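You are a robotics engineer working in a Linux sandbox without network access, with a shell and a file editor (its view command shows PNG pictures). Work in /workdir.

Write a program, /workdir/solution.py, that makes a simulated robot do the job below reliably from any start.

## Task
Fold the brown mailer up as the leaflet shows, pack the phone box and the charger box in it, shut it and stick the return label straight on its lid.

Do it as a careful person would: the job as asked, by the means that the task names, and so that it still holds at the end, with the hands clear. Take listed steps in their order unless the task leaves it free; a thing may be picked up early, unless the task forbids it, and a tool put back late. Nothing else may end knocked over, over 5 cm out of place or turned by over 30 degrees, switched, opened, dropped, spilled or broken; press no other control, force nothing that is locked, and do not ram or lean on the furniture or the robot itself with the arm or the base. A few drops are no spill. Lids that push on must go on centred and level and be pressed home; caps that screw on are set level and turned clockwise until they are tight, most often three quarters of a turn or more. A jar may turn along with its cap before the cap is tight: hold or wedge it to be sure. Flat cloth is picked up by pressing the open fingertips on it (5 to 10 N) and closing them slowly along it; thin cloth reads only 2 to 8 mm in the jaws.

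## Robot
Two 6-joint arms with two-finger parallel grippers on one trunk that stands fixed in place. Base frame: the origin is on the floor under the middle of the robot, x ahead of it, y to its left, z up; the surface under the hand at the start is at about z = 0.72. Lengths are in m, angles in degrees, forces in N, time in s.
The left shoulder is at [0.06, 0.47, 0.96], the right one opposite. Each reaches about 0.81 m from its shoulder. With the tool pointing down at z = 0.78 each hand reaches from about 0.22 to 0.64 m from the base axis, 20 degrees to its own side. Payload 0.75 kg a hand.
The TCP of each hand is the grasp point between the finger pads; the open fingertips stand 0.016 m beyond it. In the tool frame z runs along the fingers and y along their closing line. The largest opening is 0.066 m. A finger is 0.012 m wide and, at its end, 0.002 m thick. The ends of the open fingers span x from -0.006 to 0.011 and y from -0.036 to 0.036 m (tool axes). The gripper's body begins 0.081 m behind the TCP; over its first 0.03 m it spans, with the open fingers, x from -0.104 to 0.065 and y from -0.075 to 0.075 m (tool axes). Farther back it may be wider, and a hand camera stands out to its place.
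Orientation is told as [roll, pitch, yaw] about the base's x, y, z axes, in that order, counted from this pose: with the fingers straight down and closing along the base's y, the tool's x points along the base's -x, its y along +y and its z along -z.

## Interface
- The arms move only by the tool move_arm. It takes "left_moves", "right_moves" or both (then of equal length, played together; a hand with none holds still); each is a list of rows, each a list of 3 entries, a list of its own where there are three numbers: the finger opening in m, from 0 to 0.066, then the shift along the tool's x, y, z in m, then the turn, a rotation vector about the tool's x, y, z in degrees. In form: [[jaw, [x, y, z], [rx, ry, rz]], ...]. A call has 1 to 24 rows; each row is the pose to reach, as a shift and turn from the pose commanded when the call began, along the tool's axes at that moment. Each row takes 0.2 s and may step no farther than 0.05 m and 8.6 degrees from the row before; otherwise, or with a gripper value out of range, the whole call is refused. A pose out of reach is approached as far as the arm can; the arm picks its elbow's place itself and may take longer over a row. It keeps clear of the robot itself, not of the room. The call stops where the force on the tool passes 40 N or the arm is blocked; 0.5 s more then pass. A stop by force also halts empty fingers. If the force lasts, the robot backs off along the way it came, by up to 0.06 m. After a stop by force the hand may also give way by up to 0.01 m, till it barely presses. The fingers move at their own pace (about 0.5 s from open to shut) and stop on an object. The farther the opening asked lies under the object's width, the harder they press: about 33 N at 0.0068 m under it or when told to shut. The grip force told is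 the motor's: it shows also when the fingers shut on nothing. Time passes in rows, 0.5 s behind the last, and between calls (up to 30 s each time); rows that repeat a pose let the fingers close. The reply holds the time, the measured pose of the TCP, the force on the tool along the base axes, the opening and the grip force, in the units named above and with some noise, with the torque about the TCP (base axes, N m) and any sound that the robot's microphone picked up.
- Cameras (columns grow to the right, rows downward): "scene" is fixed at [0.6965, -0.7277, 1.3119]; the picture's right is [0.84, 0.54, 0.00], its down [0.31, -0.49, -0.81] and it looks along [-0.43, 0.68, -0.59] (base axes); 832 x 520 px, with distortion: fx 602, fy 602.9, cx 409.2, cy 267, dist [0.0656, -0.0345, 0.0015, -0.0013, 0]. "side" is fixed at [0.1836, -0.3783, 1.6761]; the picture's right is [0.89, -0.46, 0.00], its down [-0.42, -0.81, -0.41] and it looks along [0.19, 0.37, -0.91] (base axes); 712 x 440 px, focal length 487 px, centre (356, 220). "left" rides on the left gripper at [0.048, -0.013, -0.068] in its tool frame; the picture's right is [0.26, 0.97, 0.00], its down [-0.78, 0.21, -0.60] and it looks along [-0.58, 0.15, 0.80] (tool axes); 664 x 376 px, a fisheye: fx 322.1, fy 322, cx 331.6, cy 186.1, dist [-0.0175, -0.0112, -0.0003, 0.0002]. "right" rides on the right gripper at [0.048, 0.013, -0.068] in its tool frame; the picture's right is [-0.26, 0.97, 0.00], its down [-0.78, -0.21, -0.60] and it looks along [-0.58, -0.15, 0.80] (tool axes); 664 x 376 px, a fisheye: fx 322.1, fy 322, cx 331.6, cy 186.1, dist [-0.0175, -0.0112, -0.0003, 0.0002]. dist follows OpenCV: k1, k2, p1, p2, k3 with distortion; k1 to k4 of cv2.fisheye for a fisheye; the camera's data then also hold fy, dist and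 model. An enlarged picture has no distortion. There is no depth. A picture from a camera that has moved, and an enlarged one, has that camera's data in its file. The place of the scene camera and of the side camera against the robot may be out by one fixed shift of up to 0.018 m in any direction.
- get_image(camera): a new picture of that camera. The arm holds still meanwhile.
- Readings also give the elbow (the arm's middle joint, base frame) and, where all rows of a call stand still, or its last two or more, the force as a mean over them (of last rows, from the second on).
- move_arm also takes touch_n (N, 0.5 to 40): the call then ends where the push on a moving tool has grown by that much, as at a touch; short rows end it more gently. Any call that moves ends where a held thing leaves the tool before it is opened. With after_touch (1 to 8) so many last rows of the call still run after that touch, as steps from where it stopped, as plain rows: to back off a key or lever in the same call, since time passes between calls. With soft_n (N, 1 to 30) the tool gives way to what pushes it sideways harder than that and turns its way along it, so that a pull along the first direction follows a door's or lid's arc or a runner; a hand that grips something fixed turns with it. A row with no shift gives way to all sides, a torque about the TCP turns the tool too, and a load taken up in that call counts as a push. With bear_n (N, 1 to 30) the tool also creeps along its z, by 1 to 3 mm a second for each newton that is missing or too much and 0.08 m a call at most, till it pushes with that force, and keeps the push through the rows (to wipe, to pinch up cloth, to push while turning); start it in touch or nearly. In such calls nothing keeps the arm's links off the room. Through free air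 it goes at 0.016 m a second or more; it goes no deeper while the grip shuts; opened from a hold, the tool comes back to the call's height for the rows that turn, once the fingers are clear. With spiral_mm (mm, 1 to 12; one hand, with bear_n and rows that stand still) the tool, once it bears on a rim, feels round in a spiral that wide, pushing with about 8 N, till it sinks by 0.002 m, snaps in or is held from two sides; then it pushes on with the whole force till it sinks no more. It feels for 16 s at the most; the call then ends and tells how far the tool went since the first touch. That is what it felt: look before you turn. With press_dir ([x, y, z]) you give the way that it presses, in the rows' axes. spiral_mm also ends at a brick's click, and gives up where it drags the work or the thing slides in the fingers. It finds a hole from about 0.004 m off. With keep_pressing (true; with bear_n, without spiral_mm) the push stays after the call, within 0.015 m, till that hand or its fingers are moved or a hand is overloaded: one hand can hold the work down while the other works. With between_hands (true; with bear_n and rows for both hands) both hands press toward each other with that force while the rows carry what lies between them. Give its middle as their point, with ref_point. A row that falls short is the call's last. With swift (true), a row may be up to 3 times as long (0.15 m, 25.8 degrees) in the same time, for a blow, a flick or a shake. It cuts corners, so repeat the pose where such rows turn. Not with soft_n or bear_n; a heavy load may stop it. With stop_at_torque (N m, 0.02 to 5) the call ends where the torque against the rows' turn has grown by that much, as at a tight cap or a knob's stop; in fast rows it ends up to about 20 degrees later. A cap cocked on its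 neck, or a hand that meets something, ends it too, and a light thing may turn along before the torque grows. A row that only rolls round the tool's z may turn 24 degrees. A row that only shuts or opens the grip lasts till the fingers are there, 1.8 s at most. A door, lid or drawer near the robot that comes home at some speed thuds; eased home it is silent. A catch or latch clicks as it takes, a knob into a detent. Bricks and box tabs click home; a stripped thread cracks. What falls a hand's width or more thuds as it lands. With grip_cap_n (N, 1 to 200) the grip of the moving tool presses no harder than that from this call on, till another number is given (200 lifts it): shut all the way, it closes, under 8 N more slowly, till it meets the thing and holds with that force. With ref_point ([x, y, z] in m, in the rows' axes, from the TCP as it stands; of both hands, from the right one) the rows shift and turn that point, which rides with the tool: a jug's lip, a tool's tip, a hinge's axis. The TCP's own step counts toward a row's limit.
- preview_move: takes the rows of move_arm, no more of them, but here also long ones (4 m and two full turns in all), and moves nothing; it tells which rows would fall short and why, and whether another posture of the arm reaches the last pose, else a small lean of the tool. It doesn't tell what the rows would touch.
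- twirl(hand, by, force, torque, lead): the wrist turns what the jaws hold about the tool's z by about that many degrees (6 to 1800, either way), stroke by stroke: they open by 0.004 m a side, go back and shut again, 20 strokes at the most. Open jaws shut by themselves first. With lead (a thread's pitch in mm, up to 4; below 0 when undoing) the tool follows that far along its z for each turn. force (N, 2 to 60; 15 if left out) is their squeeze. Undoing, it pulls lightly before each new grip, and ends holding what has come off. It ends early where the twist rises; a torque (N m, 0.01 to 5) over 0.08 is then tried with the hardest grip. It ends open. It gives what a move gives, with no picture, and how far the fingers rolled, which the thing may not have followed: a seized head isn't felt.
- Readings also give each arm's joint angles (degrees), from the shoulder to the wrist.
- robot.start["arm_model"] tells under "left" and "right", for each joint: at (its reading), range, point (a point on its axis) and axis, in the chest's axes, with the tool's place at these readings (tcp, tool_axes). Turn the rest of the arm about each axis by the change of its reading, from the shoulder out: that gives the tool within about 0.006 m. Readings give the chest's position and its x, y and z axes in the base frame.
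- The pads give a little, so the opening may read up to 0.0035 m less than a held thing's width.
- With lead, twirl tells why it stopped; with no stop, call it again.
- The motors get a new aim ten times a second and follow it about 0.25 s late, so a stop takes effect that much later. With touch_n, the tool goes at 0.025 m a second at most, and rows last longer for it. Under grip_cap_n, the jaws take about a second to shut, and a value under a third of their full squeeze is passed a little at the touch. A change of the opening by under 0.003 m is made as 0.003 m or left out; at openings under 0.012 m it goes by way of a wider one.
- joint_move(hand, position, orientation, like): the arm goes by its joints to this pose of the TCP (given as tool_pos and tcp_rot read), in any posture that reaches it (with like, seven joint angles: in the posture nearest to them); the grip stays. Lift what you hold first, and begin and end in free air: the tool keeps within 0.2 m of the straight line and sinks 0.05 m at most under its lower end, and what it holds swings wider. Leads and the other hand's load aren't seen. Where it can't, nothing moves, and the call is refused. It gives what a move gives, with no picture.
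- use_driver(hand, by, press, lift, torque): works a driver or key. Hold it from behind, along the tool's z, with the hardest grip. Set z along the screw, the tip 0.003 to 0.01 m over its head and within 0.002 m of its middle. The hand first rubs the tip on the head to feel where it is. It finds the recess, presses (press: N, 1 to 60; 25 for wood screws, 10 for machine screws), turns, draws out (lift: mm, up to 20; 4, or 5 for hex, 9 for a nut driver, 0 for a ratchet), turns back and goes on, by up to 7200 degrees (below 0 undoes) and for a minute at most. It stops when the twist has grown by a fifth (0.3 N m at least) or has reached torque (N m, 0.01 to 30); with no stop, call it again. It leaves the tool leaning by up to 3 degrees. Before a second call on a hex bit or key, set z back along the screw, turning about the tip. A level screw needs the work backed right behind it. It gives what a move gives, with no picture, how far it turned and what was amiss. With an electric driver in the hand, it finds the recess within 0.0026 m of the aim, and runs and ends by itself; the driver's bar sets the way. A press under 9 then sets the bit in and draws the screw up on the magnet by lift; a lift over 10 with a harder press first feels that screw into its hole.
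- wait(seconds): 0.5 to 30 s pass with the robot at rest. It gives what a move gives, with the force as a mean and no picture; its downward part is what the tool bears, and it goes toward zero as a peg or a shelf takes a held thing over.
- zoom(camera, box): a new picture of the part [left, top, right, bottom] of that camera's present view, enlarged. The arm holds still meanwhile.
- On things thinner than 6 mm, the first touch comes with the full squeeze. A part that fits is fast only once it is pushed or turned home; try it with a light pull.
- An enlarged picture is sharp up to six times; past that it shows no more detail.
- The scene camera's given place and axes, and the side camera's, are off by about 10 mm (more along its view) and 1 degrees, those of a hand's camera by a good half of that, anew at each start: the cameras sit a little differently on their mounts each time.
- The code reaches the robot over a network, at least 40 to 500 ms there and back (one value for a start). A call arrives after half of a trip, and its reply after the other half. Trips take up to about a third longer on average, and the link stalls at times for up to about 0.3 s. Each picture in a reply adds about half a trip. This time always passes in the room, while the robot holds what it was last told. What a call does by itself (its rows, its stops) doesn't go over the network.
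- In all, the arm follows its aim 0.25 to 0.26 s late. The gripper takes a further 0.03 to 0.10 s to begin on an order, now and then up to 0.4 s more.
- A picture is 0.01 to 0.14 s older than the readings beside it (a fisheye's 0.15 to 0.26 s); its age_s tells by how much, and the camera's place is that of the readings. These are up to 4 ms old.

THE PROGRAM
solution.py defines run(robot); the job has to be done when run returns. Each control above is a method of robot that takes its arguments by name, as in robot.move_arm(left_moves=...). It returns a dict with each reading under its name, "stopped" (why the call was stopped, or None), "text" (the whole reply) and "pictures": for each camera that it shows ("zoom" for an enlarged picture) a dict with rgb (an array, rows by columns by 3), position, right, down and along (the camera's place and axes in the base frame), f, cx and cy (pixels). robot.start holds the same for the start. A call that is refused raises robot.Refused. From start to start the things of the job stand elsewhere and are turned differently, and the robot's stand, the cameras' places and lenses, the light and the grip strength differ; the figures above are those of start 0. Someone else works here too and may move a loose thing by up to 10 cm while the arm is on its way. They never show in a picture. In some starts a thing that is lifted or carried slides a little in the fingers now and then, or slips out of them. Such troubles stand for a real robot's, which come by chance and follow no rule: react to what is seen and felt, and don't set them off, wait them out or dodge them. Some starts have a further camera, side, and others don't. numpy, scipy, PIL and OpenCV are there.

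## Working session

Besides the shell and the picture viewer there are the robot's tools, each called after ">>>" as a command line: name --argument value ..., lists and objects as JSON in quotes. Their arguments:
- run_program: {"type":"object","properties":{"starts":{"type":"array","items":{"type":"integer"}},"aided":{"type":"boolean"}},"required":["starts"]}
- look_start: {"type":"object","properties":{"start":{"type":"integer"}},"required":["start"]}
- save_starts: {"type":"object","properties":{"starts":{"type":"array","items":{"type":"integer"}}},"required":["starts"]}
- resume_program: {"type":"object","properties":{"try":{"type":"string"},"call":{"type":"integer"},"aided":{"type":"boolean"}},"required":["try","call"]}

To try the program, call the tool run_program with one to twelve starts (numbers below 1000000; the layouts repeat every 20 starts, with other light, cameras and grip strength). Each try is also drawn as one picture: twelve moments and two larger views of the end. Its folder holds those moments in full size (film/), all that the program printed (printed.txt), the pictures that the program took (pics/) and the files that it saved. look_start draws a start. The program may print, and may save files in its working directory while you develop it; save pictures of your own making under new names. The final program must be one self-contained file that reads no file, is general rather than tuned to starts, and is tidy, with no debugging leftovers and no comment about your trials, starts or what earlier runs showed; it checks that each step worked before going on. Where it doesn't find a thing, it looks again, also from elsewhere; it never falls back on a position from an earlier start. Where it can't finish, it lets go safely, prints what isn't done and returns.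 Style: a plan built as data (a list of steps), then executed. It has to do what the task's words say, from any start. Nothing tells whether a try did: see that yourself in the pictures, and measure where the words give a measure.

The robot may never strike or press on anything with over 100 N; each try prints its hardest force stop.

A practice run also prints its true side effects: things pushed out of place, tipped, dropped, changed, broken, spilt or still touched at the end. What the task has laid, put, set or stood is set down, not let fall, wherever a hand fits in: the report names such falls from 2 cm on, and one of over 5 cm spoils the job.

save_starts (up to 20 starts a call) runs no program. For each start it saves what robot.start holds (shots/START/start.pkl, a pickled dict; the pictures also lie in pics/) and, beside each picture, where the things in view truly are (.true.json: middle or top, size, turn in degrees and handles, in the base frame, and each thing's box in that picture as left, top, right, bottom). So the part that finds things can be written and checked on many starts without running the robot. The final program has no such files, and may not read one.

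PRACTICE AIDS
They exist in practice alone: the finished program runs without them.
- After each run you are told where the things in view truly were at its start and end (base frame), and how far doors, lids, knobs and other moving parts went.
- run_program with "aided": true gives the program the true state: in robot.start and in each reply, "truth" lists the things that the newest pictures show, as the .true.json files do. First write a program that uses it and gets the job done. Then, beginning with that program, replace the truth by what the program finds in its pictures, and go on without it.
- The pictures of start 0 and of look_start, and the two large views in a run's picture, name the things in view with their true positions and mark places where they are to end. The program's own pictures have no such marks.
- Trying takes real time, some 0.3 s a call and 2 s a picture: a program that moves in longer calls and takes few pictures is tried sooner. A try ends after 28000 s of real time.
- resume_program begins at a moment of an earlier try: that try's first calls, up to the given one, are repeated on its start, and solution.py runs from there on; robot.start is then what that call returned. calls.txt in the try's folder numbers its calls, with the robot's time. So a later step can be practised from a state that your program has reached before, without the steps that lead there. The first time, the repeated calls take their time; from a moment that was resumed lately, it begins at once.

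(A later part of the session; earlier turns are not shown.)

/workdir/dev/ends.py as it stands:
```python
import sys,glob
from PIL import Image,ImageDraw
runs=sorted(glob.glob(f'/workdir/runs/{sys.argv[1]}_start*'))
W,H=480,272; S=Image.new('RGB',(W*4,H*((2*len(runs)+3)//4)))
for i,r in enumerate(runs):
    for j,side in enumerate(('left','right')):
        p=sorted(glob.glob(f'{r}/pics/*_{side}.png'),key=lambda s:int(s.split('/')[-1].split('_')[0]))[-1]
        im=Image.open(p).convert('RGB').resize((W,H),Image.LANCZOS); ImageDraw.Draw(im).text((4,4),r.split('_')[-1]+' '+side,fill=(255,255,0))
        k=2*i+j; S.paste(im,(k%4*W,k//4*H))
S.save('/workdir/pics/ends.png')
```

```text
truly, parts that move: brown mailer right back ear turns from 90 (shut) to 0 (open) degrees: 0 at the start, -26 to 151.2 on the way, 89.5 at the end; brown mailer right outer wall turns from 90 (shut) to 0 (open) degrees: -0 at the start, -0.2 to 90.4 on the way, 89.5 at the end; brown mailer right wall top turns from 90 (shut) to 0 (open) degrees: 0 at the start, -0.3 to 97.8 on the way, 93.7 at the end; brown mailer right lid wing turns from 90 (shut) to 0 (open) degrees: 0 at the start, -0.8 to 94.8 on the way, 88.9 at the end; brown mailer right inner wall turns from 90 (shut) to 0 (open) degrees: 0 at the start, 0 to 117.2 on the way, 85.6 at the end; brown mailer back wall turns from 90 (shut) to 0 (open) degrees: -0 at the start, -0.2 to 92.4 on the way, 91.2 at the end; brown mailer lid turns from 90 (shut) to 0 (open) degrees: -0 at the start, -5.4 to 91.2 on the way, 91.2 at the end; brown mailer left inner wall turns from 90 (shut) to 0 (open) degrees: 0 at the start, -0.1 to 109.9 on the way, 90 at the end
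The mailer is folded, packed, shut and labelled.

start 519: the program ran to its end; ended at 1631 s after 899 calls; force stops 0; side effects: none; picture: runs/134_start519/film.png
truly, at the start (base frame, m): brown mailer middle [0.336, -0.048, 0.721], turned -86.0 degrees; phone box middle [0.507, 0.196, 0.729], turned 116.0 degrees; brown mailer inside top [0.34, -0.048, 0.723], turned -86.0 degrees; charger box middle [0.275, 0.219, 0.729], turned -125.0 degrees; return label middle [0.404, -0.301, 0.795], turned -118.0 degrees; brown mailer left wall top middle [0.326, 0.112, 0.721], turned to 0.0 degrees (shut 90.0, open 0.0); brown mailer left inner wall middle [0.324, 0.144, 0.721], turned to 0.0 degrees (shut 90.0, open 0.0); brown mailer left outer wall middle [0.328, 0.079, 0.721], turned to -0.0 degrees (shut 90.0, open 0.0); brown mailer right outer wall middle [0.345, -0.176, 0.721], turned to -0.0 degrees (shut 90.0, open 0.0); brown mailer right wall top middle [0.347, -0.209, 0.721], turned to 0.0 degrees (shut 90.0, open 0.0); brown mailer right back ear middle [0.429, -0.162, 0.721], turned to 0.0 degrees (shut 90.0, open 0.0); brown mailer right inner wall middle [0.349, -0.241, 0.721], turned to 0.0 degrees (shut 90.0, open 0.0); brown mailer left back ear middle [0.413, 0.077, 0.721], turned to 0.0 degrees (shut 90.0, open 0.0); label feeder middle [0.442, -0.321, 0.757], turned -118.0 degrees; brown mailer left front ear middle [0.244, 0.066, 0.721], turned to -0.0 degrees (shut 90.0, open 0.0); brown mailer right front ear middle [0.26, -0.173, 0.721], turned to -0.0 degrees (shut 90.0, open 0.0)
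truly, at the end (base frame, m): brown mailer middle [0.401, 0.005, 0.721], turned -80.0 degrees; phone box middle [0.409, 0.01, 0.732], turned 100.0 degrees; brown mailer inside top [0.405, 0.006, 0.723], turned -80.0 degrees; charger box middle [0.4, 0.008, 0.75], turned -80.0 degrees; return label middle [0.406, -0.015, 0.78], turned -80.0 degrees; label feeder middle [0.442, -0.321, 0.757], turned -118.0 degrees; brown mailer left wall top middle [0.384, 0.099, 0.78], turned to 92.6 degrees (shut 90.0, open 0.0); brown mailer right wall top middle [0.418, -0.089, 0.78], turned to 93.2 degrees (shut 90.0, open 0.0); brown mailer left outer wall middle [0.384, 0.102, 0.751], turned to 89.5 degrees (shut 90.0, open 0.0); brown mailer right outer wall middle [0.418, -0.092, 0.751], turned to 89.5 degrees (shut 90.0, open 0.0); brown mailer left lid wing middle [0.386, 0.091, 0.757], turned to 88.9 degrees (shut 90.0, open 0.0); brown mailer left inner wall middle [0.385, 0.095, 0.751], turned to 86.8 degrees (shut 90.0, open 0.0); brown mailer left front ear middle [0.353, 0.093, 0.75], turned to 89.5 degrees (shut 90.0, open 0.0); brown mailer left back ear middle [0.415, 0.104, 0.749], turned to 89.5 degrees (shut 90.0, open 0.0); brown mailer right lid wing middle [0.417, -0.081, 0.756], turned to 88.9 degrees (shut 90.0, open 0.0); brown mailer right inner wall middle [0.417, -0.085, 0.751], turned to 86.1 degrees (shut 90.0, open 0.0)
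truly, parts that move: brown mailer left wall top turns from 90 (shut) to 0 (open) degrees: 0 at the start, -0.5 to 97 on the way, 92.6 at the end; brown mailer left inner wall turns from 90 (shut) to 0 (open) degrees: 0 at the start, 0 to 111.2 on the way, 86.8 at the end; brown mailer left outer wall turns from 90 (shut) to 0 (open) degrees: -0 at the start, -0.2 to 91 on the way, 89.5 at the end; brown mailer right outer wall turns from 90 (shut) to 0 (open) degrees: -0 at the start, -3 to 90.3 on the way, 89.5 at the end; brown mailer right wall top turns from 90 (shut) to 0 (open) degrees: 0 at the start, -0.1 to 97.2 on the way, 93.2 at the end; brown mailer right back ear turns from 90 (shut) to 0 (open) degrees: 0 at the start, -21.4 to 165.6 on the way, 89.5 at the end; brown mailer right inner wall turns from 90 (shut) to 0 (open) degrees: 0 at the start, 0 to 107.4 on the way, 86.1 at the end; brown mailer left back ear turns from 90 (shut) to 0 (open) degrees: 0 at the start, -29.7 to 171.5 on the way, 89.5 at the end
The mailer is folded, packed, shut and labelled.
```

```bash
cd /workdir; python3 dev/ends.py 134; ls runs/134_start514/pics/*.png | xargs -n1 basename | tail -42 | tr '\n' ' '; echo;  ls runs/134_start504/pics/*.png | xargs -n1 basename | tail -52 | tr '\n' ' '
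```

```text
518_left.png 519_right.png 546_left.png 547_right.png 581_left.png 582_right.png 597_left.png 598_right.png 614_left.png 615_right.png 646_left.png 647_right.png 685_left.png 686_right.png 701_left.png 702_right.png 706_left.png 707_right.png 735_left.png 736_right.png 740_left.png 768_left.png 769_right.png 773_left.png 774_right.png 778_left.png 799_left.png 800_right.png 845_left.png 846_right.png 873_left.png 874_right.png 909_left.png 910_right.png 922_left.png 923_right.png 927_left.png 928_right.png 932_right.png 958_left.png 959_right.png 976_left.png 
415_right.png 439_left.png 440_right.png 469_left.png 470_right.png 494_left.png 495_right.png 527_left.png 528_right.png 562_left.png 563_right.png 583_left.png 584_right.png 603_left.png 604_right.png 635_left.png 636_right.png 668_left.png 669_right.png 689_left.png 690_right.png 694_left.png 695_right.png 715_left.png 716_right.png 720_left.png 735_left.png 736_right.png 740_left.png 741_right.png 765_left.png 766_right.png 770_left.png 794_left.png 795_right.png 799_left.png 800_right.png 804_left.png 830_left.png 831_right.png 878_left.png 879_right.png 905_left.png 906_right.png 937_left.png 938_right.png 950_left.png 951_right.png 955_left.png 956_right.png 960_right.png 983_left.png 
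```

View /workdir/pics/ends.png

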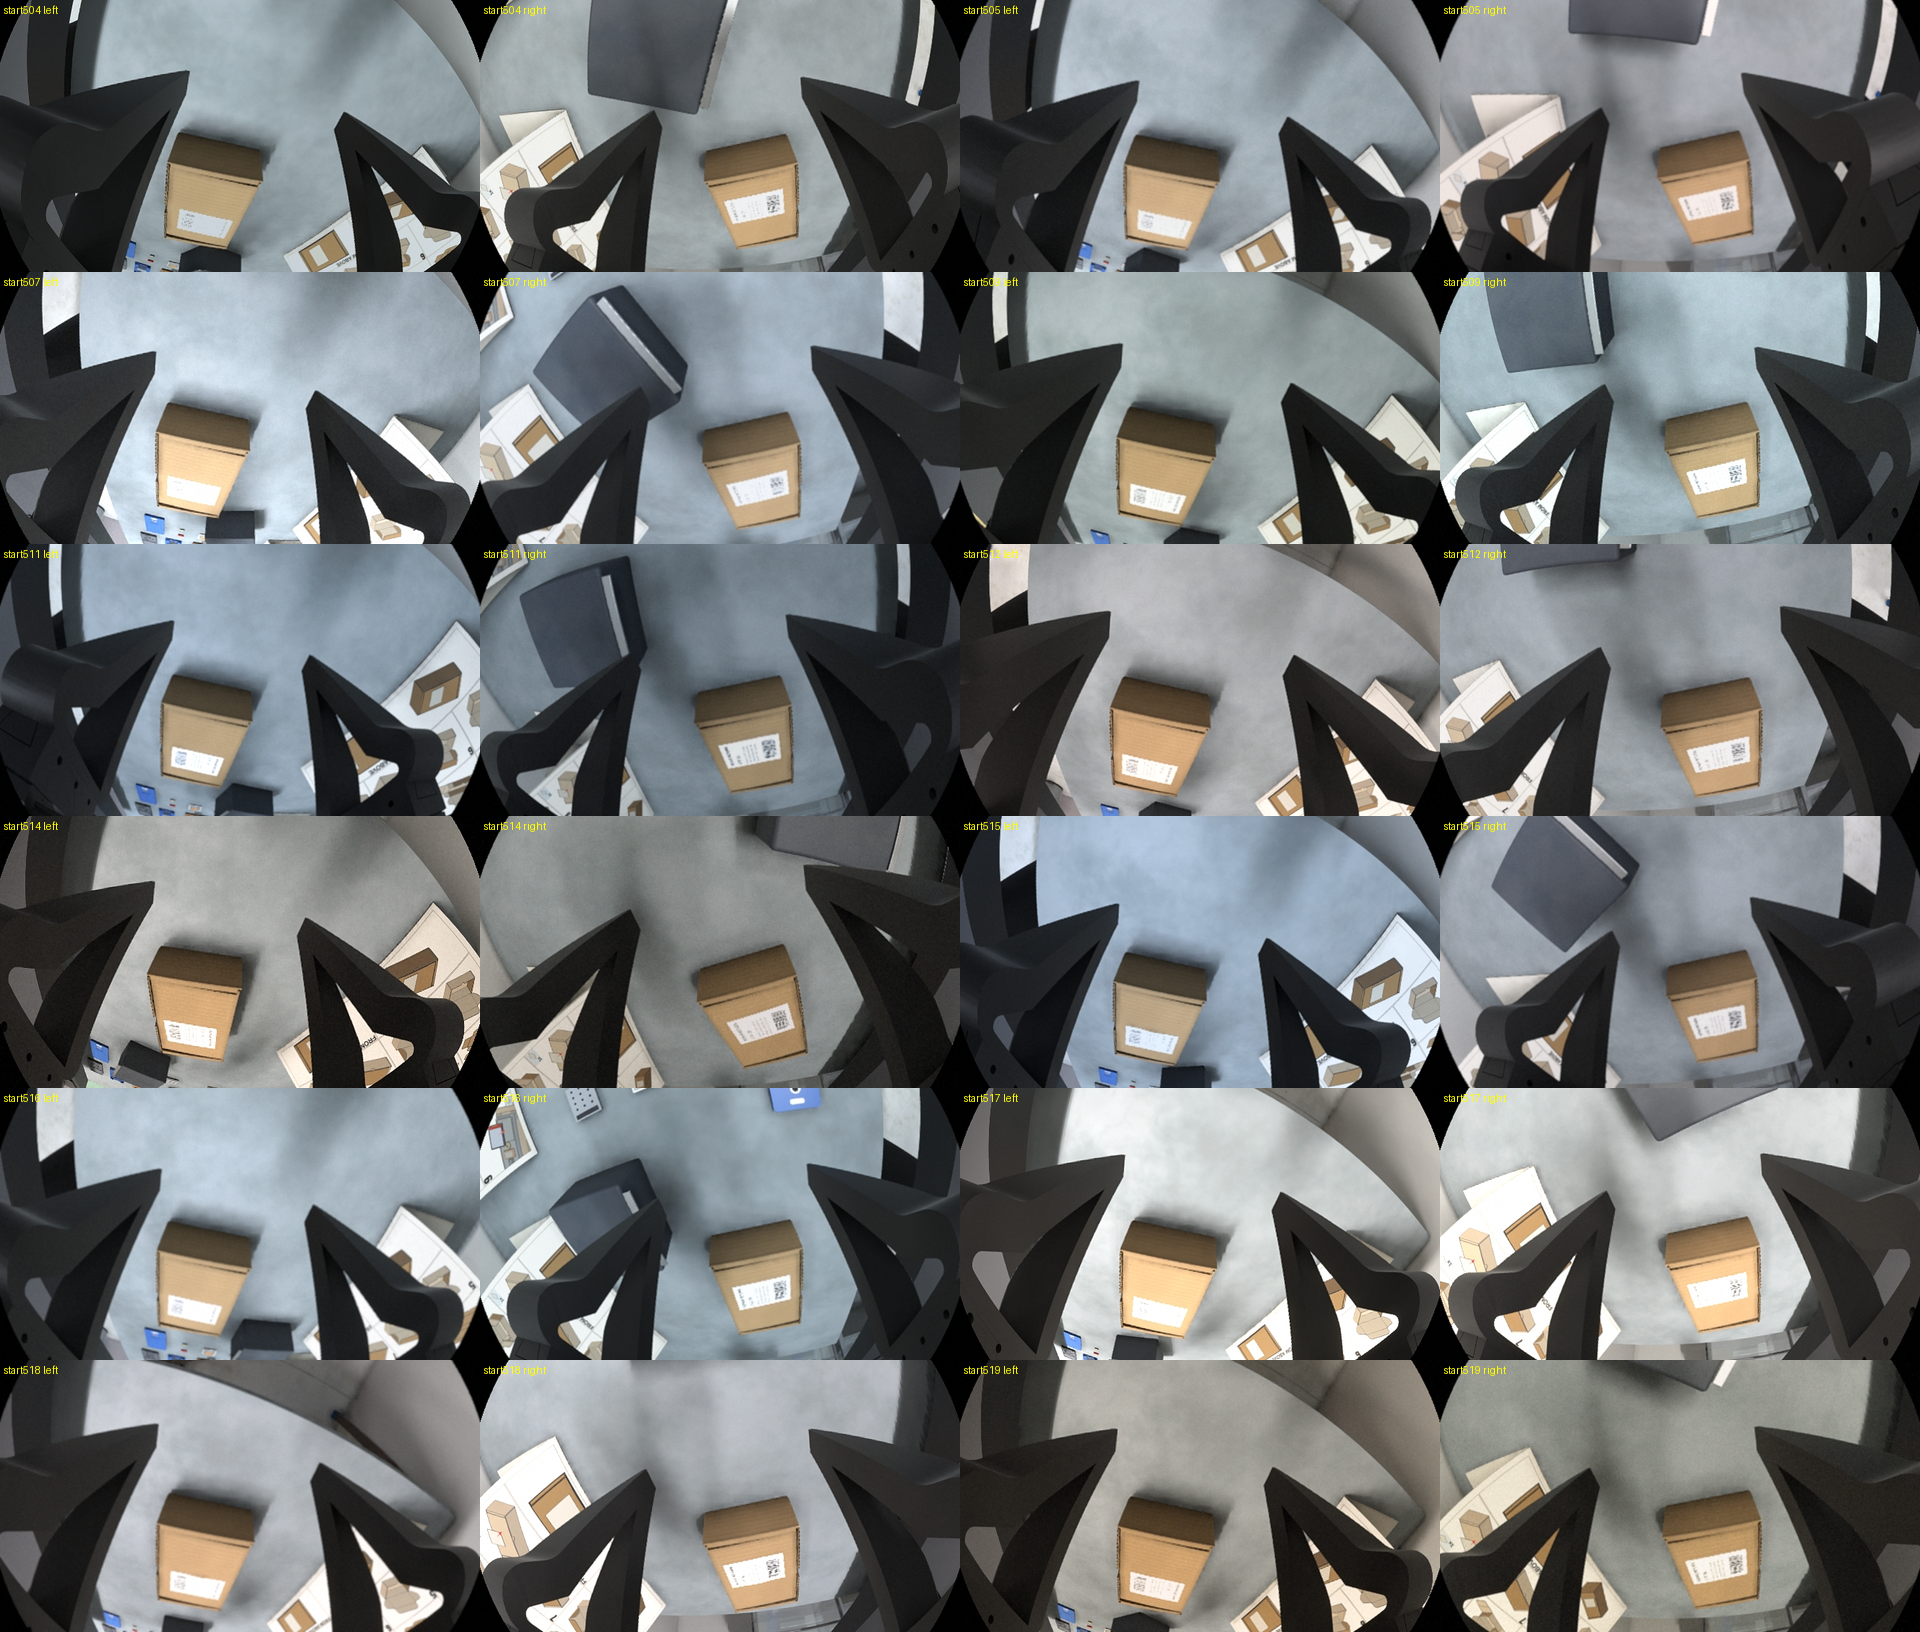

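View /workdir/runs/134_start514/film.png

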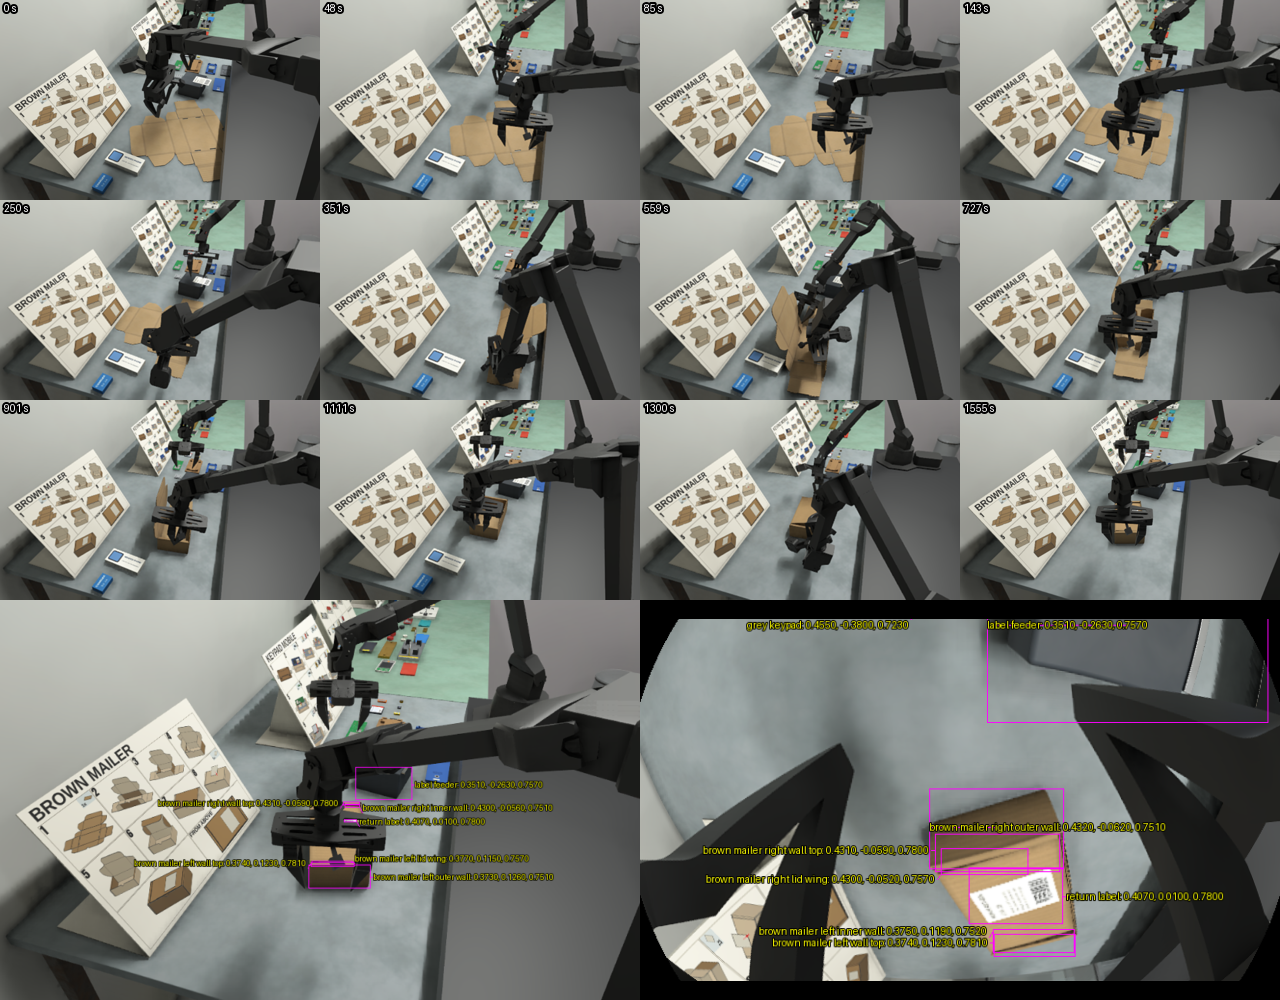

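```bash
cd /workdir; python3 - <<'E'
import cv2,numpy as np
names='514/768_left 514/799_left 514/800_right 504/715_left 504/720_left 504/735_left 504/770_left 504/794_left 504/830_left'.split()
ims=[]
for n in names:
    s,p=n.split('/'); im=cv2.imread(f'runs/134_start{s}/pics/{p}.png'); cv2.putText(im,n,(5,20),0,0.7,(0,255,255),2); ims.append(im)
cv2.imwrite('pics/t.png',np.vstack([np.hstack(ims[i:i+3]) for i in range(0,9,3)]))
E
awk 'NR>=655 && NR<=690' runs/134_start504/calls.txt | tr '\n' ';'
```

```text
655 1082.5 s joint_move;656 1083.6 s wait;657 1083.7 s get_image;658 1083.8 s get_image;659 1087.3 s joint_move;660 1088.3 s move_arm;661 1089.4 s wait;662 1089.5 s get_image;663 1091.6 s move_arm;664 1093.2 s move_arm;665 1094.2 s move_arm;666 1095.1 s move_arm;667 1096.1 s move_arm;668 1097.1 s move_arm;669 1098.0 s move_arm;670 1099.8 s move_arm;671 1102.1 s move_arm;672 1103.1 s move_arm;673 1104.3 s move_arm;674 1106.9 s joint_move;675 1107.7 s joint_move;676 1108.8 s wait;677 1108.9 s get_image;678 1109.0 s get_image;679 1110.6 s joint_move;680 1111.3 s joint_move;681 1112.5 s wait;682 1112.6 s get_image;683 1112.7 s get_image;684 1117.1 s move_arm;685 1118.0 s joint_move;686 1120.4 s move_arm;687 1121.3 s move_arm;688 1122.5 s move_arm;689 1123.5 s move_arm;690 1124.5 s move_arm;
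```

View /workdir/pics/t.png

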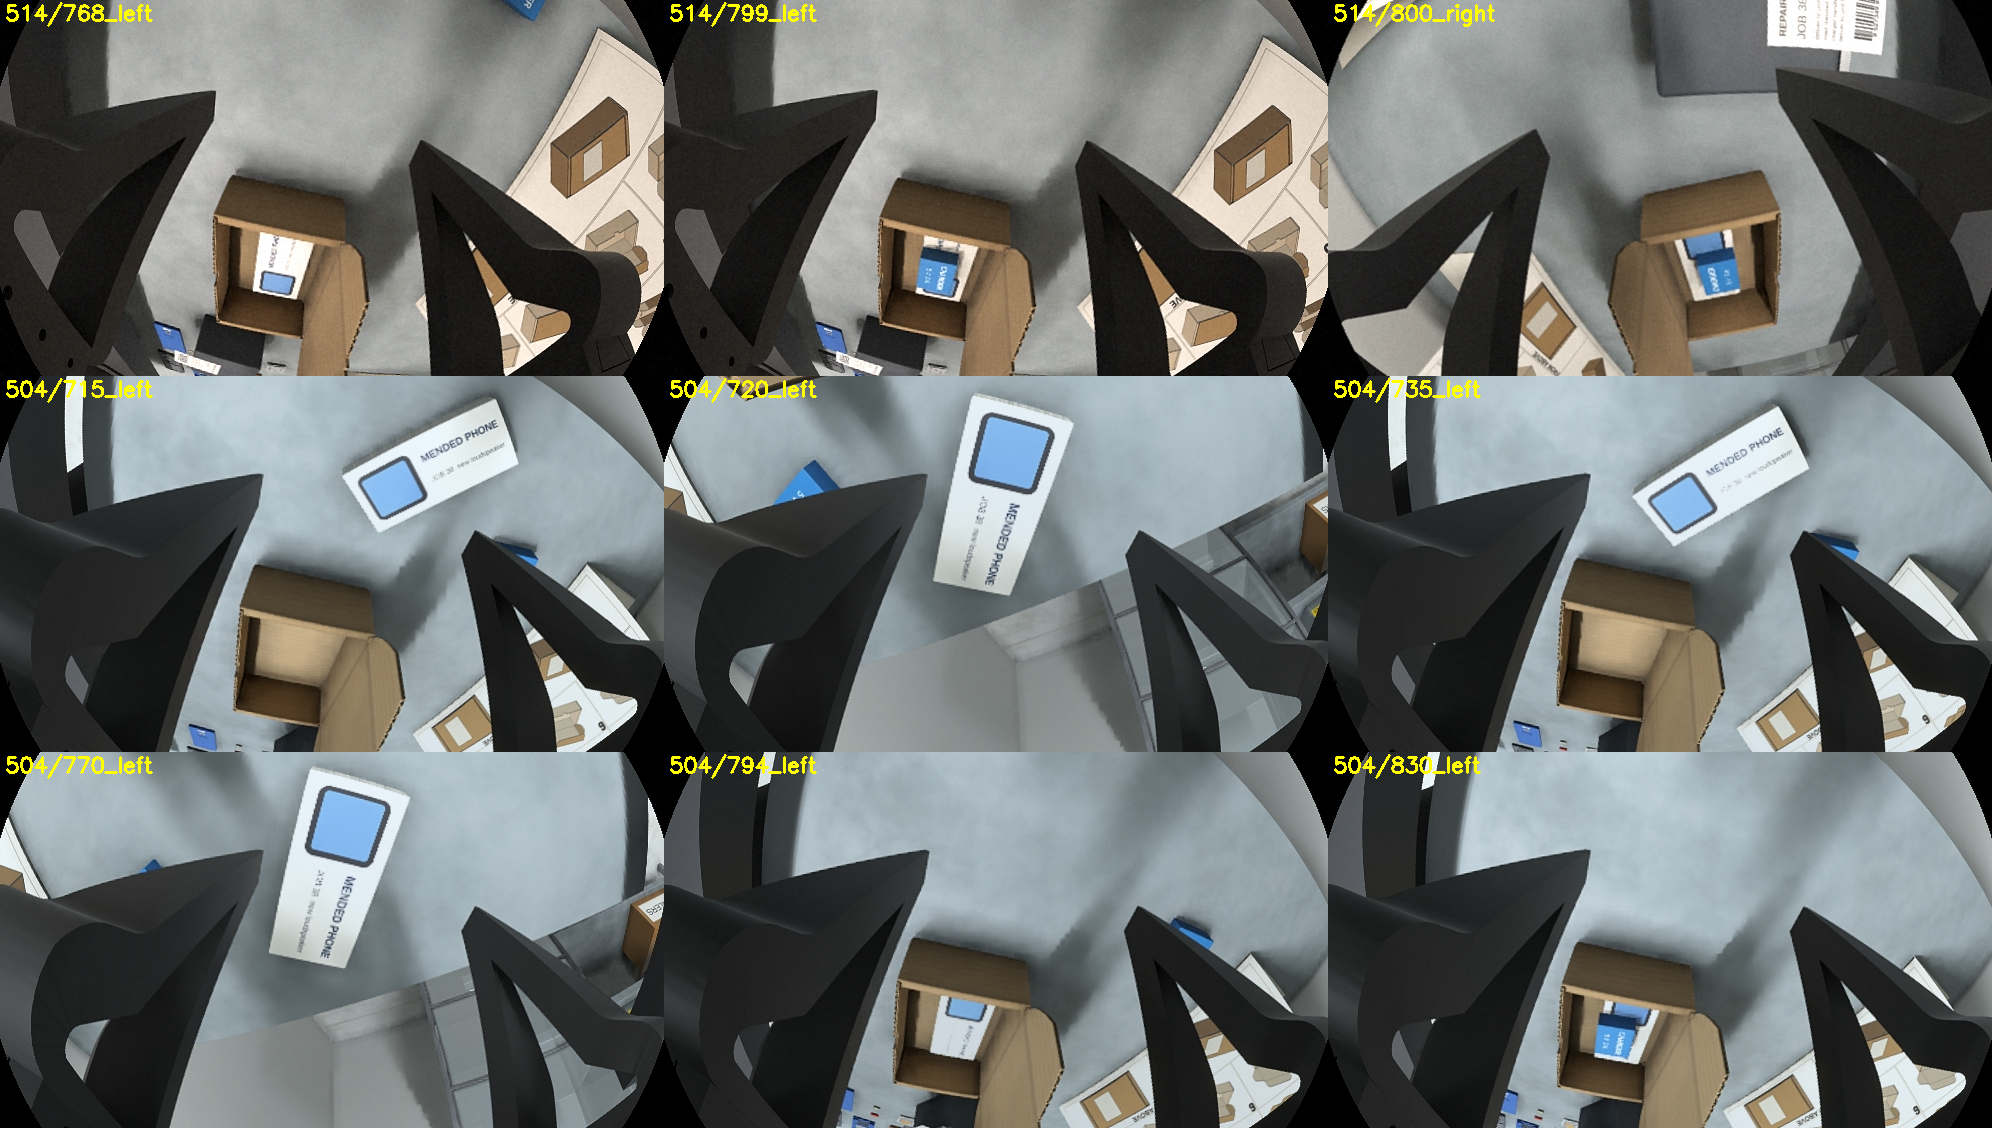

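>>> run_program --starts '[500,501,502,503,506,508,510,513,523,528,533,537]'

```text
start 500: the program ran to its end; ended at 1666 s after 937 calls; force stops 0; side effects: none; picture: runs/135_start500/film.png
truly, at the start (base frame, m): brown mailer middle [0.232, -0.017, 0.721], turned -86.0 degrees; phone box middle [0.59, 0.134, 0.729], turned -25.0 degrees; brown mailer inside top [0.236, -0.017, 0.723], turned -86.0 degrees; charger box middle [0.458, 0.197, 0.729], turned -1.0 degrees; return label middle [0.398, -0.395, 0.795], turned -94.0 degrees; brown mailer right back ear middle [0.324, -0.131, 0.721], turned to 0.0 degrees (shut 90.0, open 0.0); brown mailer right lid wing middle [0.41, -0.114, 0.721], turned to 0.0 degrees (shut 90.0, open 0.0); brown mailer left back ear middle [0.309, 0.108, 0.721], turned to 0.0 degrees (shut 90.0, open 0.0); brown mailer right inner wall middle [0.244, -0.21, 0.721], turned to 0.0 degrees (shut 90.0, open 0.0); brown mailer right wall top middle [0.242, -0.178, 0.721], turned to 0.0 degrees (shut 90.0, open 0.0); brown mailer left lid wing middle [0.396, 0.102, 0.721], turned to 0.0 degrees (shut 90.0, open 0.0); brown mailer right outer wall middle [0.24, -0.145, 0.721], turned to -0.0 degrees (shut 90.0, open 0.0); brown mailer left outer wall middle [0.224, 0.111, 0.721], turned to -0.0 degrees (shut 90.0, open 0.0); brown mailer left wall top middle [0.221, 0.144, 0.721], turned to 0.0 degrees (shut 90.0, open 0.0); brown mailer back wall middle [0.318, -0.011, 0.721], turned to -0.0 degrees (shut 90.0, open 0.0); label feeder middle [0.441, -0.398, 0.757], turned -94.0 degrees
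truly, at the end (base frame, m): brown mailer middle [0.412, 0.009, 0.721], turned -101.0 degrees; phone box middle [0.42, 0.002, 0.732], turned -99.0 degrees; brown mailer inside top [0.416, 0.008, 0.723], turned -101.0 degrees; charger box middle [0.412, 0.01, 0.75], turned -101.0 degrees; return label middle [0.411, -0.016, 0.78], turned -101.0 degrees; brown mailer right wall top middle [0.394, -0.085, 0.78], turned to 93.0 degrees (shut 90.0, open 0.0); brown mailer left wall top middle [0.43, 0.102, 0.78], turned to 91.1 degrees (shut 90.0, open 0.0); brown mailer right outer wall middle [0.393, -0.088, 0.751], turned to 89.5 degrees (shut 90.0, open 0.0); brown mailer left outer wall middle [0.43, 0.105, 0.751], turned to 89.5 degrees (shut 90.0, open 0.0); brown mailer right lid wing middle [0.396, -0.077, 0.756], turned to 88.9 degrees (shut 90.0, open 0.0); brown mailer right inner wall middle [0.395, -0.081, 0.751], turned to 86.3 degrees (shut 90.0, open 0.0); brown mailer right back ear middle [0.424, -0.091, 0.749], turned to 89.5 degrees (shut 90.0, open 0.0); brown mailer left lid wing middle [0.429, 0.094, 0.757], turned to 88.9 degrees (shut 90.0, open 0.0); brown mailer left inner wall middle [0.429, 0.098, 0.751], turned to 88.3 degrees (shut 90.0, open 0.0); brown mailer left back ear middle [0.46, 0.096, 0.749], turned to 89.5 degrees (shut 90.0, open 0.0); label feeder middle [0.441, -0.398, 0.757], turned -94.0 degrees
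truly, parts that move: brown mailer right back ear turns from 90 (shut) to 0 (open) degrees: 0 at the start, -28.2 to 172 on the way, 89.5 at the end; brown mailer right lid wing turns from 90 (shut) to 0 (open) degrees: 0 at the start, 0 to 96.7 on the way, 88.9 at the end; brown mailer left back ear turns from 90 (shut) to 0 (open) degrees: 0 at the start, -20.8 to 172 on the way, 89.5 at the end; brown mailer right inner wall turns from 90 (shut) to 0 (open) degrees: 0 at the start, 0 to 120.1 on the way, 86.3 at the end; brown mailer right wall top turns from 90 (shut) to 0 (open) degrees: 0 at the start, -0.3 to 97.5 on the way, 93 at the end; brown mailer left lid wing turns from 90 (shut) to 0 (open) degrees: 0 at the start, -1.4 to 95.7 on the way, 88.9 at the end; brown mailer right outer wall turns from 90 (shut) to 0 (open) degrees: -0 at the start, -0.2 to 90.4 on the way, 89.5 at the end; brown mailer left outer wall turns from 90 (shut) to 0 (open) degrees: -0 at the start, -4.9 to 90.5 on the way, 89.5 at the end
While trying to pack the phone box: something is in the left hand's way
The mailer is folded, packed, shut and labelled.

start 501: the program ran to its end; ended at 1569 s after 953 calls; force stops 0; side effects: none; picture: runs/135_start501/film.png
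truly, at the start (base frame, m): brown mailer middle [0.282, -0.057, 0.721], turned -65.0 degrees; phone box middle [0.543, 0.196, 0.729], turned -96.0 degrees; brown mailer inside top [0.286, -0.056, 0.723], turned -65.0 degrees; charger box middle [0.353, 0.224, 0.729], turned -21.0 degrees; return label middle [0.373, -0.357, 0.795], turned -66.0 degrees; brown mailer left back ear middle [0.309, 0.087, 0.721], turned to 0.0 degrees (shut 90.0, open 0.0); brown mailer left lid wing middle [0.392, 0.113, 0.721], turned to 0.0 degrees (shut 90.0, open 0.0); brown mailer left outer wall middle [0.228, 0.059, 0.721], turned to -0.0 degrees (shut 90.0, open 0.0); brown mailer left wall top middle [0.215, 0.089, 0.721], turned to 0.0 degrees (shut 90.0, open 0.0); brown mailer left inner wall middle [0.201, 0.118, 0.721], turned to 0.0 degrees (shut 90.0, open 0.0); brown mailer right outer wall middle [0.335, -0.173, 0.721], turned to -0.0 degrees (shut 90.0, open 0.0); brown mailer back wall middle [0.36, -0.021, 0.721], turned to -0.0 degrees (shut 90.0, open 0.0); brown mailer right wall top middle [0.349, -0.203, 0.721], turned to 0.0 degrees (shut 90.0, open 0.0); brown mailer lid middle [0.437, 0.014, 0.721], turned to -0.0 degrees (shut 90.0, open 0.0); brown mailer right back ear middle [0.409, -0.131, 0.721], turned to 0.0 degrees (shut 90.0, open 0.0); brown mailer right front ear middle [0.255, -0.201, 0.721], turned to -0.0 degrees (shut 90.0, open 0.0)
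truly, at the end (base frame, m): brown mailer middle [0.4, -0.007, 0.721], turned -81.0 degrees; phone box middle [0.411, -0.007, 0.732], turned -81.0 degrees; brown mailer inside top [0.404, -0.007, 0.723], turned -81.0 degrees; charger box middle [0.402, -0.005, 0.75], turned -81.0 degrees; return label middle [0.404, -0.029, 0.78], turned -81.0 degrees; label feeder middle [0.412, -0.34, 0.757], turned -66.0 degrees; brown mailer left wall top middle [0.385, 0.087, 0.781], turned to 90.0 degrees (shut 90.0, open 0.0); brown mailer right wall top middle [0.414, -0.101, 0.78], turned to 94.8 degrees (shut 90.0, open 0.0); brown mailer left outer wall middle [0.385, 0.09, 0.751], turned to 89.5 degrees (shut 90.0, open 0.0); brown mailer right outer wall middle [0.414, -0.105, 0.751], turned to 89.6 degrees (shut 90.0, open 0.0); brown mailer left lid wing middle [0.387, 0.079, 0.757], turned to 88.9 degrees (shut 90.0, open 0.0); brown mailer right lid wing middle [0.413, -0.094, 0.757], turned to 88.1 degrees (shut 90.0, open 0.0); brown mailer left inner wall middle [0.386, 0.083, 0.752], turned to 89.3 degrees (shut 90.0, open 0.0); brown mailer right inner wall middle [0.413, -0.098, 0.751], turned to 85.2 degrees (shut 90.0, open 0.0); brown mailer left back ear middle [0.416, 0.091, 0.749], turned to 89.5 degrees (shut 90.0, open 0.0); brown mailer right back ear middle [0.445, -0.097, 0.749], turned to 89.5 degrees (shut 90.0, open 0.0)
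truly, parts that move: brown mailer left back ear turns from 90 (shut) to 0 (open) degrees: 0 at the start, -27.5 to 153.1 on the way, 89.5 at the end; brown mailer left lid wing turns from 90 (shut) to 0 (open) degrees: 0 at the start, 0 to 96.6 on the way, 88.9 at the end; brown mailer left outer wall turns from 90 (shut) to 0 (open) degrees: -0 at the start, -0.2 to 90.5 on the way, 89.5 at the end; brown mailer left wall top turns from 90 (shut) to 0 (open) degrees: 0 at the start, -0.1 to 94.7 on the way, 90 at the end; brown mailer left inner wall turns from 90 (shut) to 0 (open) degrees: 0 at the start, 0 to 110.4 on the way, 89.3 at the end; brown mailer right outer wall turns from 90 (shut) to 0 (open) degrees: -0 at the start, -2 to 90.4 on the way, 89.6 at the end; brown mailer back wall turns from 90 (shut) to 0 (open) degrees: -0 at the start, -0 to 91.3 on the way, 90.9 at the end; brown mailer right wall top turns from 90 (shut) to 0 (open) degrees: 0 at the start, -0.7 to 97.6 on the way, 94.8 at the end
The mailer is folded, packed, shut and labelled.

start 502: the program ran to its end; ended at 1600 s after 1000 calls; force stops 0; side effects: none; picture: runs/135_start502/film.png
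truly, at the start (base frame, m): brown mailer middle [0.263, -0.011, 0.721], turned -106.0 degrees; phone box middle [0.521, 0.186, 0.729], turned -61.0 degrees; brown mailer inside top [0.267, -0.012, 0.723], turned -106.0 degrees; charger box middle [0.412, 0.263, 0.729], turned -58.0 degrees; return label middle [0.425, -0.266, 0.795], turned -121.0 degrees; brown mailer left inner wall middle [0.316, 0.174, 0.721], turned to 0.0 degrees (shut 90.0, open 0.0); brown mailer left back ear middle [0.377, 0.081, 0.721], turned to 0.0 degrees (shut 90.0, open 0.0); brown mailer left wall top middle [0.307, 0.143, 0.721], turned to 0.0 degrees (shut 90.0, open 0.0); brown mailer left outer wall middle [0.298, 0.112, 0.721], turned to -0.0 degrees (shut 90.0, open 0.0); brown mailer left lid wing middle [0.457, 0.046, 0.721], turned to 0.0 degrees (shut 90.0, open 0.0); brown mailer left front ear middle [0.214, 0.127, 0.721], turned to -0.0 degrees (shut 90.0, open 0.0); brown mailer back wall middle [0.346, -0.035, 0.721], turned to -0.0 degrees (shut 90.0, open 0.0); brown mailer right back ear middle [0.311, -0.15, 0.721], turned to 0.0 degrees (shut 90.0, open 0.0); brown mailer right lid wing middle [0.397, -0.163, 0.721], turned to 0.0 degrees (shut 90.0, open 0.0); brown mailer lid middle [0.427, -0.058, 0.721], turned to -0.0 degrees (shut 90.0, open 0.0); brown mailer right outer wall middle [0.227, -0.134, 0.721], turned to -0.0 degrees (shut 90.0, open 0.0)
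truly, at the end (base frame, m): brown mailer middle [0.408, 0.001, 0.721], turned -86.0 degrees; brown mailer inside top [0.412, 0.001, 0.723], turned -86.0 degrees; charger box middle [0.41, -0.001, 0.75], turned -86.0 degrees; return label middle [0.409, -0.022, 0.78], turned -86.0 degrees; label feeder middle [0.462, -0.288, 0.757], turned -121.0 degrees; brown mailer right wall top middle [0.414, -0.094, 0.78], turned to 93.5 degrees (shut 90.0, open 0.0); brown mailer left wall top middle [0.402, 0.096, 0.781], turned to 90.2 degrees (shut 90.0, open 0.0); brown mailer right outer wall middle [0.415, -0.097, 0.751], turned to 89.5 degrees (shut 90.0, open 0.0); brown mailer right lid wing middle [0.415, -0.086, 0.756], turned to 88.9 degrees (shut 90.0, open 0.0); brown mailer right inner wall middle [0.414, -0.09, 0.751], turned to 85.8 degrees (shut 90.0, open 0.0); brown mailer right back ear middle [0.445, -0.092, 0.749], turned to 89.5 degrees (shut 90.0, open 0.0); brown mailer left outer wall middle [0.402, 0.099, 0.751], turned to 89.5 degrees (shut 90.0, open 0.0); brown mailer left lid wing middle [0.404, 0.088, 0.757], turned to 88.9 degrees (shut 90.0, open 0.0); brown mailer left inner wall middle [0.403, 0.092, 0.751], turned to 89.1 degrees (shut 90.0, open 0.0); brown mailer left back ear middle [0.433, 0.098, 0.749], turned to 89.5 degrees (shut 90.0, open 0.0); brown mailer left front ear middle [0.371, 0.094, 0.75], turned to 89.5 degrees (shut 90.0, open 0.0)
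truly, parts that move: brown mailer left inner wall turns from 90 (shut) to 0 (open) degrees: 0 at the start, 0 to 111.4 on the way, 89.1 at the end; brown mailer left back ear turns from 90 (shut) to 0 (open) degrees: 0 at the start, -27.7 to 172 on the way, 89.5 at the end; brown mailer left wall top turns from 90 (shut) to 0 (open) degrees: 0 at the start, -0.4 to 97.3 on the way, 90.2 at the end; brown mailer left outer wall turns from 90 (shut) to 0 (open) degrees: -0 at the start, -0.2 to 90.5 on the way, 89.5 at the end; brown mailer left lid wing turns from 90 (shut) to 0 (open) degrees: 0 at the start, 0 to 97.2 on the way, 88.9 at the end; brown mailer left front ear turns from 90 (shut) to 0 (open) degrees: -0 at the start, -23 to 164.4 on the way, 89.5 at the end; brown mailer back wall turns from 90 (shut) to 0 (open) degrees: -0 at the start, -0.5 to 91.3 on the way, 90.9 at the end; brown mailer right back ear turns from 90 (shut) to 0 (open) degrees: 0 at the start, -20.8 to 163.4 on the way, 89.5 at the end
While trying to raise the back wall: the ear has not come up
The mailer is folded, packed, shut and labelled.

start 503: the program ran to its end; ended at 1621 s after 966 calls; force stops 1, the hardest at 40 N; side effects: none; picture: runs/135_start503/film.png
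truly, at the start (base frame, m): brown mailer middle [0.291, 0.025, 0.721], turned -67.0 degrees; phone box middle [0.612, 0.268, 0.729], turned 71.0 degrees; brown mailer inside top [0.295, 0.027, 0.723], turned -67.0 degrees; charger box middle [0.291, 0.282, 0.729], turned -110.0 degrees; return label middle [0.421, -0.241, 0.795], turned -73.0 degrees; brown mailer right front ear middle [0.26, -0.118, 0.721], turned to -0.0 degrees (shut 90.0, open 0.0); brown mailer right outer wall middle [0.341, -0.092, 0.721], turned to -0.0 degrees (shut 90.0, open 0.0); brown mailer right wall top middle [0.354, -0.123, 0.721], turned to 0.0 degrees (shut 90.0, open 0.0); brown mailer front wall middle [0.212, -0.008, 0.721], turned to 0.0 degrees (shut 90.0, open 0.0); brown mailer right inner wall middle [0.367, -0.152, 0.721], turned to 0.0 degrees (shut 90.0, open 0.0); brown mailer right back ear middle [0.416, -0.052, 0.721], turned to 0.0 degrees (shut 90.0, open 0.0); brown mailer back wall middle [0.37, 0.059, 0.721], turned to -0.0 degrees (shut 90.0, open 0.0); brown mailer left lid wing middle [0.406, 0.192, 0.721], turned to 0.0 degrees (shut 90.0, open 0.0); brown mailer left back ear middle [0.322, 0.169, 0.721], turned to 0.0 degrees (shut 90.0, open 0.0); brown mailer left front ear middle [0.166, 0.102, 0.721], turned to -0.0 degrees (shut 90.0, open 0.0); label feeder middle [0.462, -0.228, 0.757], turned -73.0 degrees
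truly, at the end (base frame, m): brown mailer middle [0.415, -0.002, 0.721], turned -96.0 degrees; phone box middle [0.426, -0.003, 0.732], turned 84.0 degrees; brown mailer inside top [0.419, -0.002, 0.723], turned -96.0 degrees; charger box middle [0.418, 0.0, 0.75], turned -95.0 degrees; return label middle [0.416, -0.024, 0.781], turned -97.0 degrees; label feeder middle [0.463, -0.228, 0.757], turned -73.0 degrees; brown mailer right wall top middle [0.406, -0.096, 0.78], turned to 94.8 degrees (shut 90.0, open 0.0); brown mailer left wall top middle [0.424, 0.093, 0.78], turned to 91.0 degrees (shut 90.0, open 0.0); brown mailer right outer wall middle [0.405, -0.1, 0.751], turned to 89.6 degrees (shut 90.0, open 0.0); brown mailer left outer wall middle [0.425, 0.097, 0.751], turned to 89.5 degrees (shut 90.0, open 0.0); silver charging socket middle [0.355, -0.355, 0.722], turned -90.0 degrees; brown mailer right lid wing middle [0.407, -0.089, 0.757], turned to 88.3 degrees (shut 90.0, open 0.0); brown mailer right inner wall middle [0.406, -0.093, 0.751], turned to 85.1 degrees (shut 90.0, open 0.0); brown mailer left lid wing middle [0.424, 0.085, 0.757], turned to 88.9 degrees (shut 90.0, open 0.0); brown mailer left inner wall middle [0.424, 0.089, 0.751], turned to 88.3 degrees (shut 90.0, open 0.0); brown mailer right front ear middle [0.374, -0.093, 0.75], turned to 89.5 degrees (shut 90.0, open 0.0)
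truly, parts that move: brown mailer right front ear turns from 90 (shut) to 0 (open) degrees: -0 at the start, -28.1 to 168.4 on the way, 89.5 at the end; brown mailer right outer wall turns from 90 (shut) to 0 (open) degrees: -0 at the start, -3.9 to 90.3 on the way, 89.6 at the end; brown mailer right wall top turns from 90 (shut) to 0 (open) degrees: 0 at the start, -0.5 to 97.4 on the way, 94.8 at the end; brown mailer front wall turns from 90 (shut) to 0 (open) degrees: 0 at the start, 0 to 147 on the way, 89.3 at the end; brown mailer right inner wall turns from 90 (shut) to 0 (open) degrees: 0 at the start, -0.1 to 108.5 on the way, 85.1 at the end; brown mailer right back ear turns from 90 (shut) to 0 (open) degrees: 0 at the start, -24 to 166.4 on the way, 89.5 at the end; brown mailer back wall turns from 90 (shut) to 0 (open) degrees: -0 at the start, -0.2 to 91.3 on the way, 91.1 at the end; brown mailer left lid wing turns from 90 (shut) to 0 (open) degrees: 0 at the start, -0.3 to 95.6 on the way, 88.9 at the end
While trying to pack the phone box: something is in the left hand's way
The mailer is folded, packed, shut and labelled.

start 506: the program ran to its end; ended at 1739 s after 928 calls; force stops 0; side effects: none; picture: runs/135_start506/film.png
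truly, at the start (base frame, m): brown mailer middle [0.268, 0.11, 0.721], turned -76.0 degrees; phone box middle [0.468, 0.361, 0.729], turned -170.0 degrees; brown mailer inside top [0.272, 0.111, 0.723], turned -76.0 degrees; charger box middle [0.34, 0.324, 0.729], turned -48.0 degrees; return label middle [0.443, -0.177, 0.795], turned -80.0 degrees; brown mailer right outer wall middle [0.299, -0.014, 0.721], turned to -0.0 degrees (shut 90.0, open 0.0); brown mailer right wall top middle [0.306, -0.046, 0.721], turned to 0.0 degrees (shut 90.0, open 0.0); brown mailer right inner wall middle [0.314, -0.077, 0.721], turned to 0.0 degrees (shut 90.0, open 0.0); brown mailer right front ear middle [0.214, -0.027, 0.721], turned to -0.0 degrees (shut 90.0, open 0.0); brown mailer right back ear middle [0.379, 0.014, 0.721], turned to 0.0 degrees (shut 90.0, open 0.0); brown mailer front wall middle [0.185, 0.09, 0.721], turned to 0.0 degrees (shut 90.0, open 0.0); brown mailer back wall middle [0.352, 0.131, 0.721], turned to -0.0 degrees (shut 90.0, open 0.0); brown mailer left lid wing middle [0.408, 0.257, 0.721], turned to 0.0 degrees (shut 90.0, open 0.0); brown mailer right lid wing middle [0.46, 0.046, 0.721], turned to 0.0 degrees (shut 90.0, open 0.0); brown mailer left back ear middle [0.321, 0.247, 0.721], turned to 0.0 degrees (shut 90.0, open 0.0); brown mailer left inner wall middle [0.221, 0.298, 0.721], turned to 0.0 degrees (shut 90.0, open 0.0)
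truly, at the end (base frame, m): brown mailer middle [0.412, 0.01, 0.721], turned -88.0 degrees; phone box middle [0.423, 0.008, 0.732], turned 92.0 degrees; charger box middle [0.412, 0.013, 0.75], turned -88.0 degrees; return label middle [0.414, -0.011, 0.78], turned -88.0 degrees; label feeder middle [0.485, -0.17, 0.757], turned -80.0 degrees; brown mailer left wall top middle [0.409, 0.105, 0.781], turned to 89.7 degrees (shut 90.0, open 0.0); white display middle [0.425, -0.33, 0.722], turned -90.0 degrees; silver charging socket middle [0.355, -0.305, 0.722], turned -90.0 degrees; brown mailer right wall top middle [0.415, -0.086, 0.78], turned to 92.6 degrees (shut 90.0, open 0.0); brown mailer left outer wall middle [0.409, 0.108, 0.751], turned to 89.5 degrees (shut 90.0, open 0.0); brown mailer left lid wing middle [0.41, 0.097, 0.757], turned to 88.9 degrees (shut 90.0, open 0.0); brown mailer left inner wall middle [0.409, 0.101, 0.752], turned to 89.6 degrees (shut 90.0, open 0.0); brown mailer left front ear middle [0.377, 0.104, 0.75], turned to 89.5 degrees (shut 90.0, open 0.0); brown mailer right outer wall middle [0.415, -0.089, 0.751], turned to 89.5 degrees (shut 90.0, open 0.0); brown mailer left back ear middle [0.44, 0.106, 0.749], turned to 89.6 degrees (shut 90.0, open 0.0); grey keypad middle [0.505, -0.33, 0.723], turned -90.0 degrees
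truly, parts that move: brown mailer right outer wall turns from 90 (shut) to 0 (open) degrees: -0 at the start, -3.7 to 90.4 on the way, 89.5 at the end; brown mailer right wall top turns from 90 (shut) to 0 (open) degrees: 0 at the start, -0.5 to 96.9 on the way, 92.6 at the end; brown mailer right inner wall turns from 90 (shut) to 0 (open) degrees: 0 at the start, 0 to 108.8 on the way, 86.8 at the end; brown mailer right front ear turns from 90 (shut) to 0 (open) degrees: -0 at the start, -28.2 to 162.5 on the way, 89.5 at the end; brown mailer right back ear turns from 90 (shut) to 0 (open) degrees: 0 at the start, -18.8 to 162.7 on the way, 89.5 at the end; brown mailer front wall turns from 90 (shut) to 0 (open) degrees: 0 at the start, 0 to 147.2 on the way, 89.4 at the end; brown mailer back wall turns from 90 (shut) to 0 (open) degrees: -0 at the start, -0.3 to 144.4 on the way, 91.1 at the end; brown mailer left lid wing turns from 90 (shut) to 0 (open) degrees: 0 at the start, -1.3 to 94.4 on the way, 88.9 at the end
The mailer is folded, packed, shut and labelled.

start 508: the program ran to its end; ended at 1584 s after 908 calls; force stops 0; side effects: none; picture: runs/135_start508/film.png
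truly, at the start (base frame, m): brown mailer middle [0.291, 0.025, 0.721], turned -82.0 degrees; phone box middle [0.619, 0.236, 0.729], turned 107.0 degrees; brown mailer inside top [0.295, 0.026, 0.723], turned -82.0 degrees; charger box middle [0.382, 0.28, 0.729], turned -125.0 degrees; return label middle [0.442, -0.299, 0.795], turned -64.0 degrees; brown mailer right inner wall middle [0.318, -0.166, 0.721], turned to 0.0 degrees (shut 90.0, open 0.0); brown mailer right back ear middle [0.391, -0.082, 0.721], turned to 0.0 degrees (shut 90.0, open 0.0); brown mailer right wall top middle [0.313, -0.134, 0.721], turned to 0.0 degrees (shut 90.0, open 0.0); brown mailer right outer wall middle [0.309, -0.102, 0.721], turned to -0.0 degrees (shut 90.0, open 0.0); label feeder middle [0.481, -0.281, 0.757], turned -64.0 degrees; brown mailer right lid wing middle [0.476, -0.059, 0.721], turned to 0.0 degrees (shut 90.0, open 0.0); brown mailer right front ear middle [0.224, -0.105, 0.721], turned to -0.0 degrees (shut 90.0, open 0.0); brown mailer left back ear middle [0.358, 0.155, 0.721], turned to 0.0 degrees (shut 90.0, open 0.0); brown mailer left lid wing middle [0.445, 0.156, 0.721], turned to 0.0 degrees (shut 90.0, open 0.0); brown mailer back wall middle [0.376, 0.037, 0.721], turned to -0.0 degrees (shut 90.0, open 0.0); brown mailer left inner wall middle [0.264, 0.216, 0.721], turned to 0.0 degrees (shut 90.0, open 0.0)
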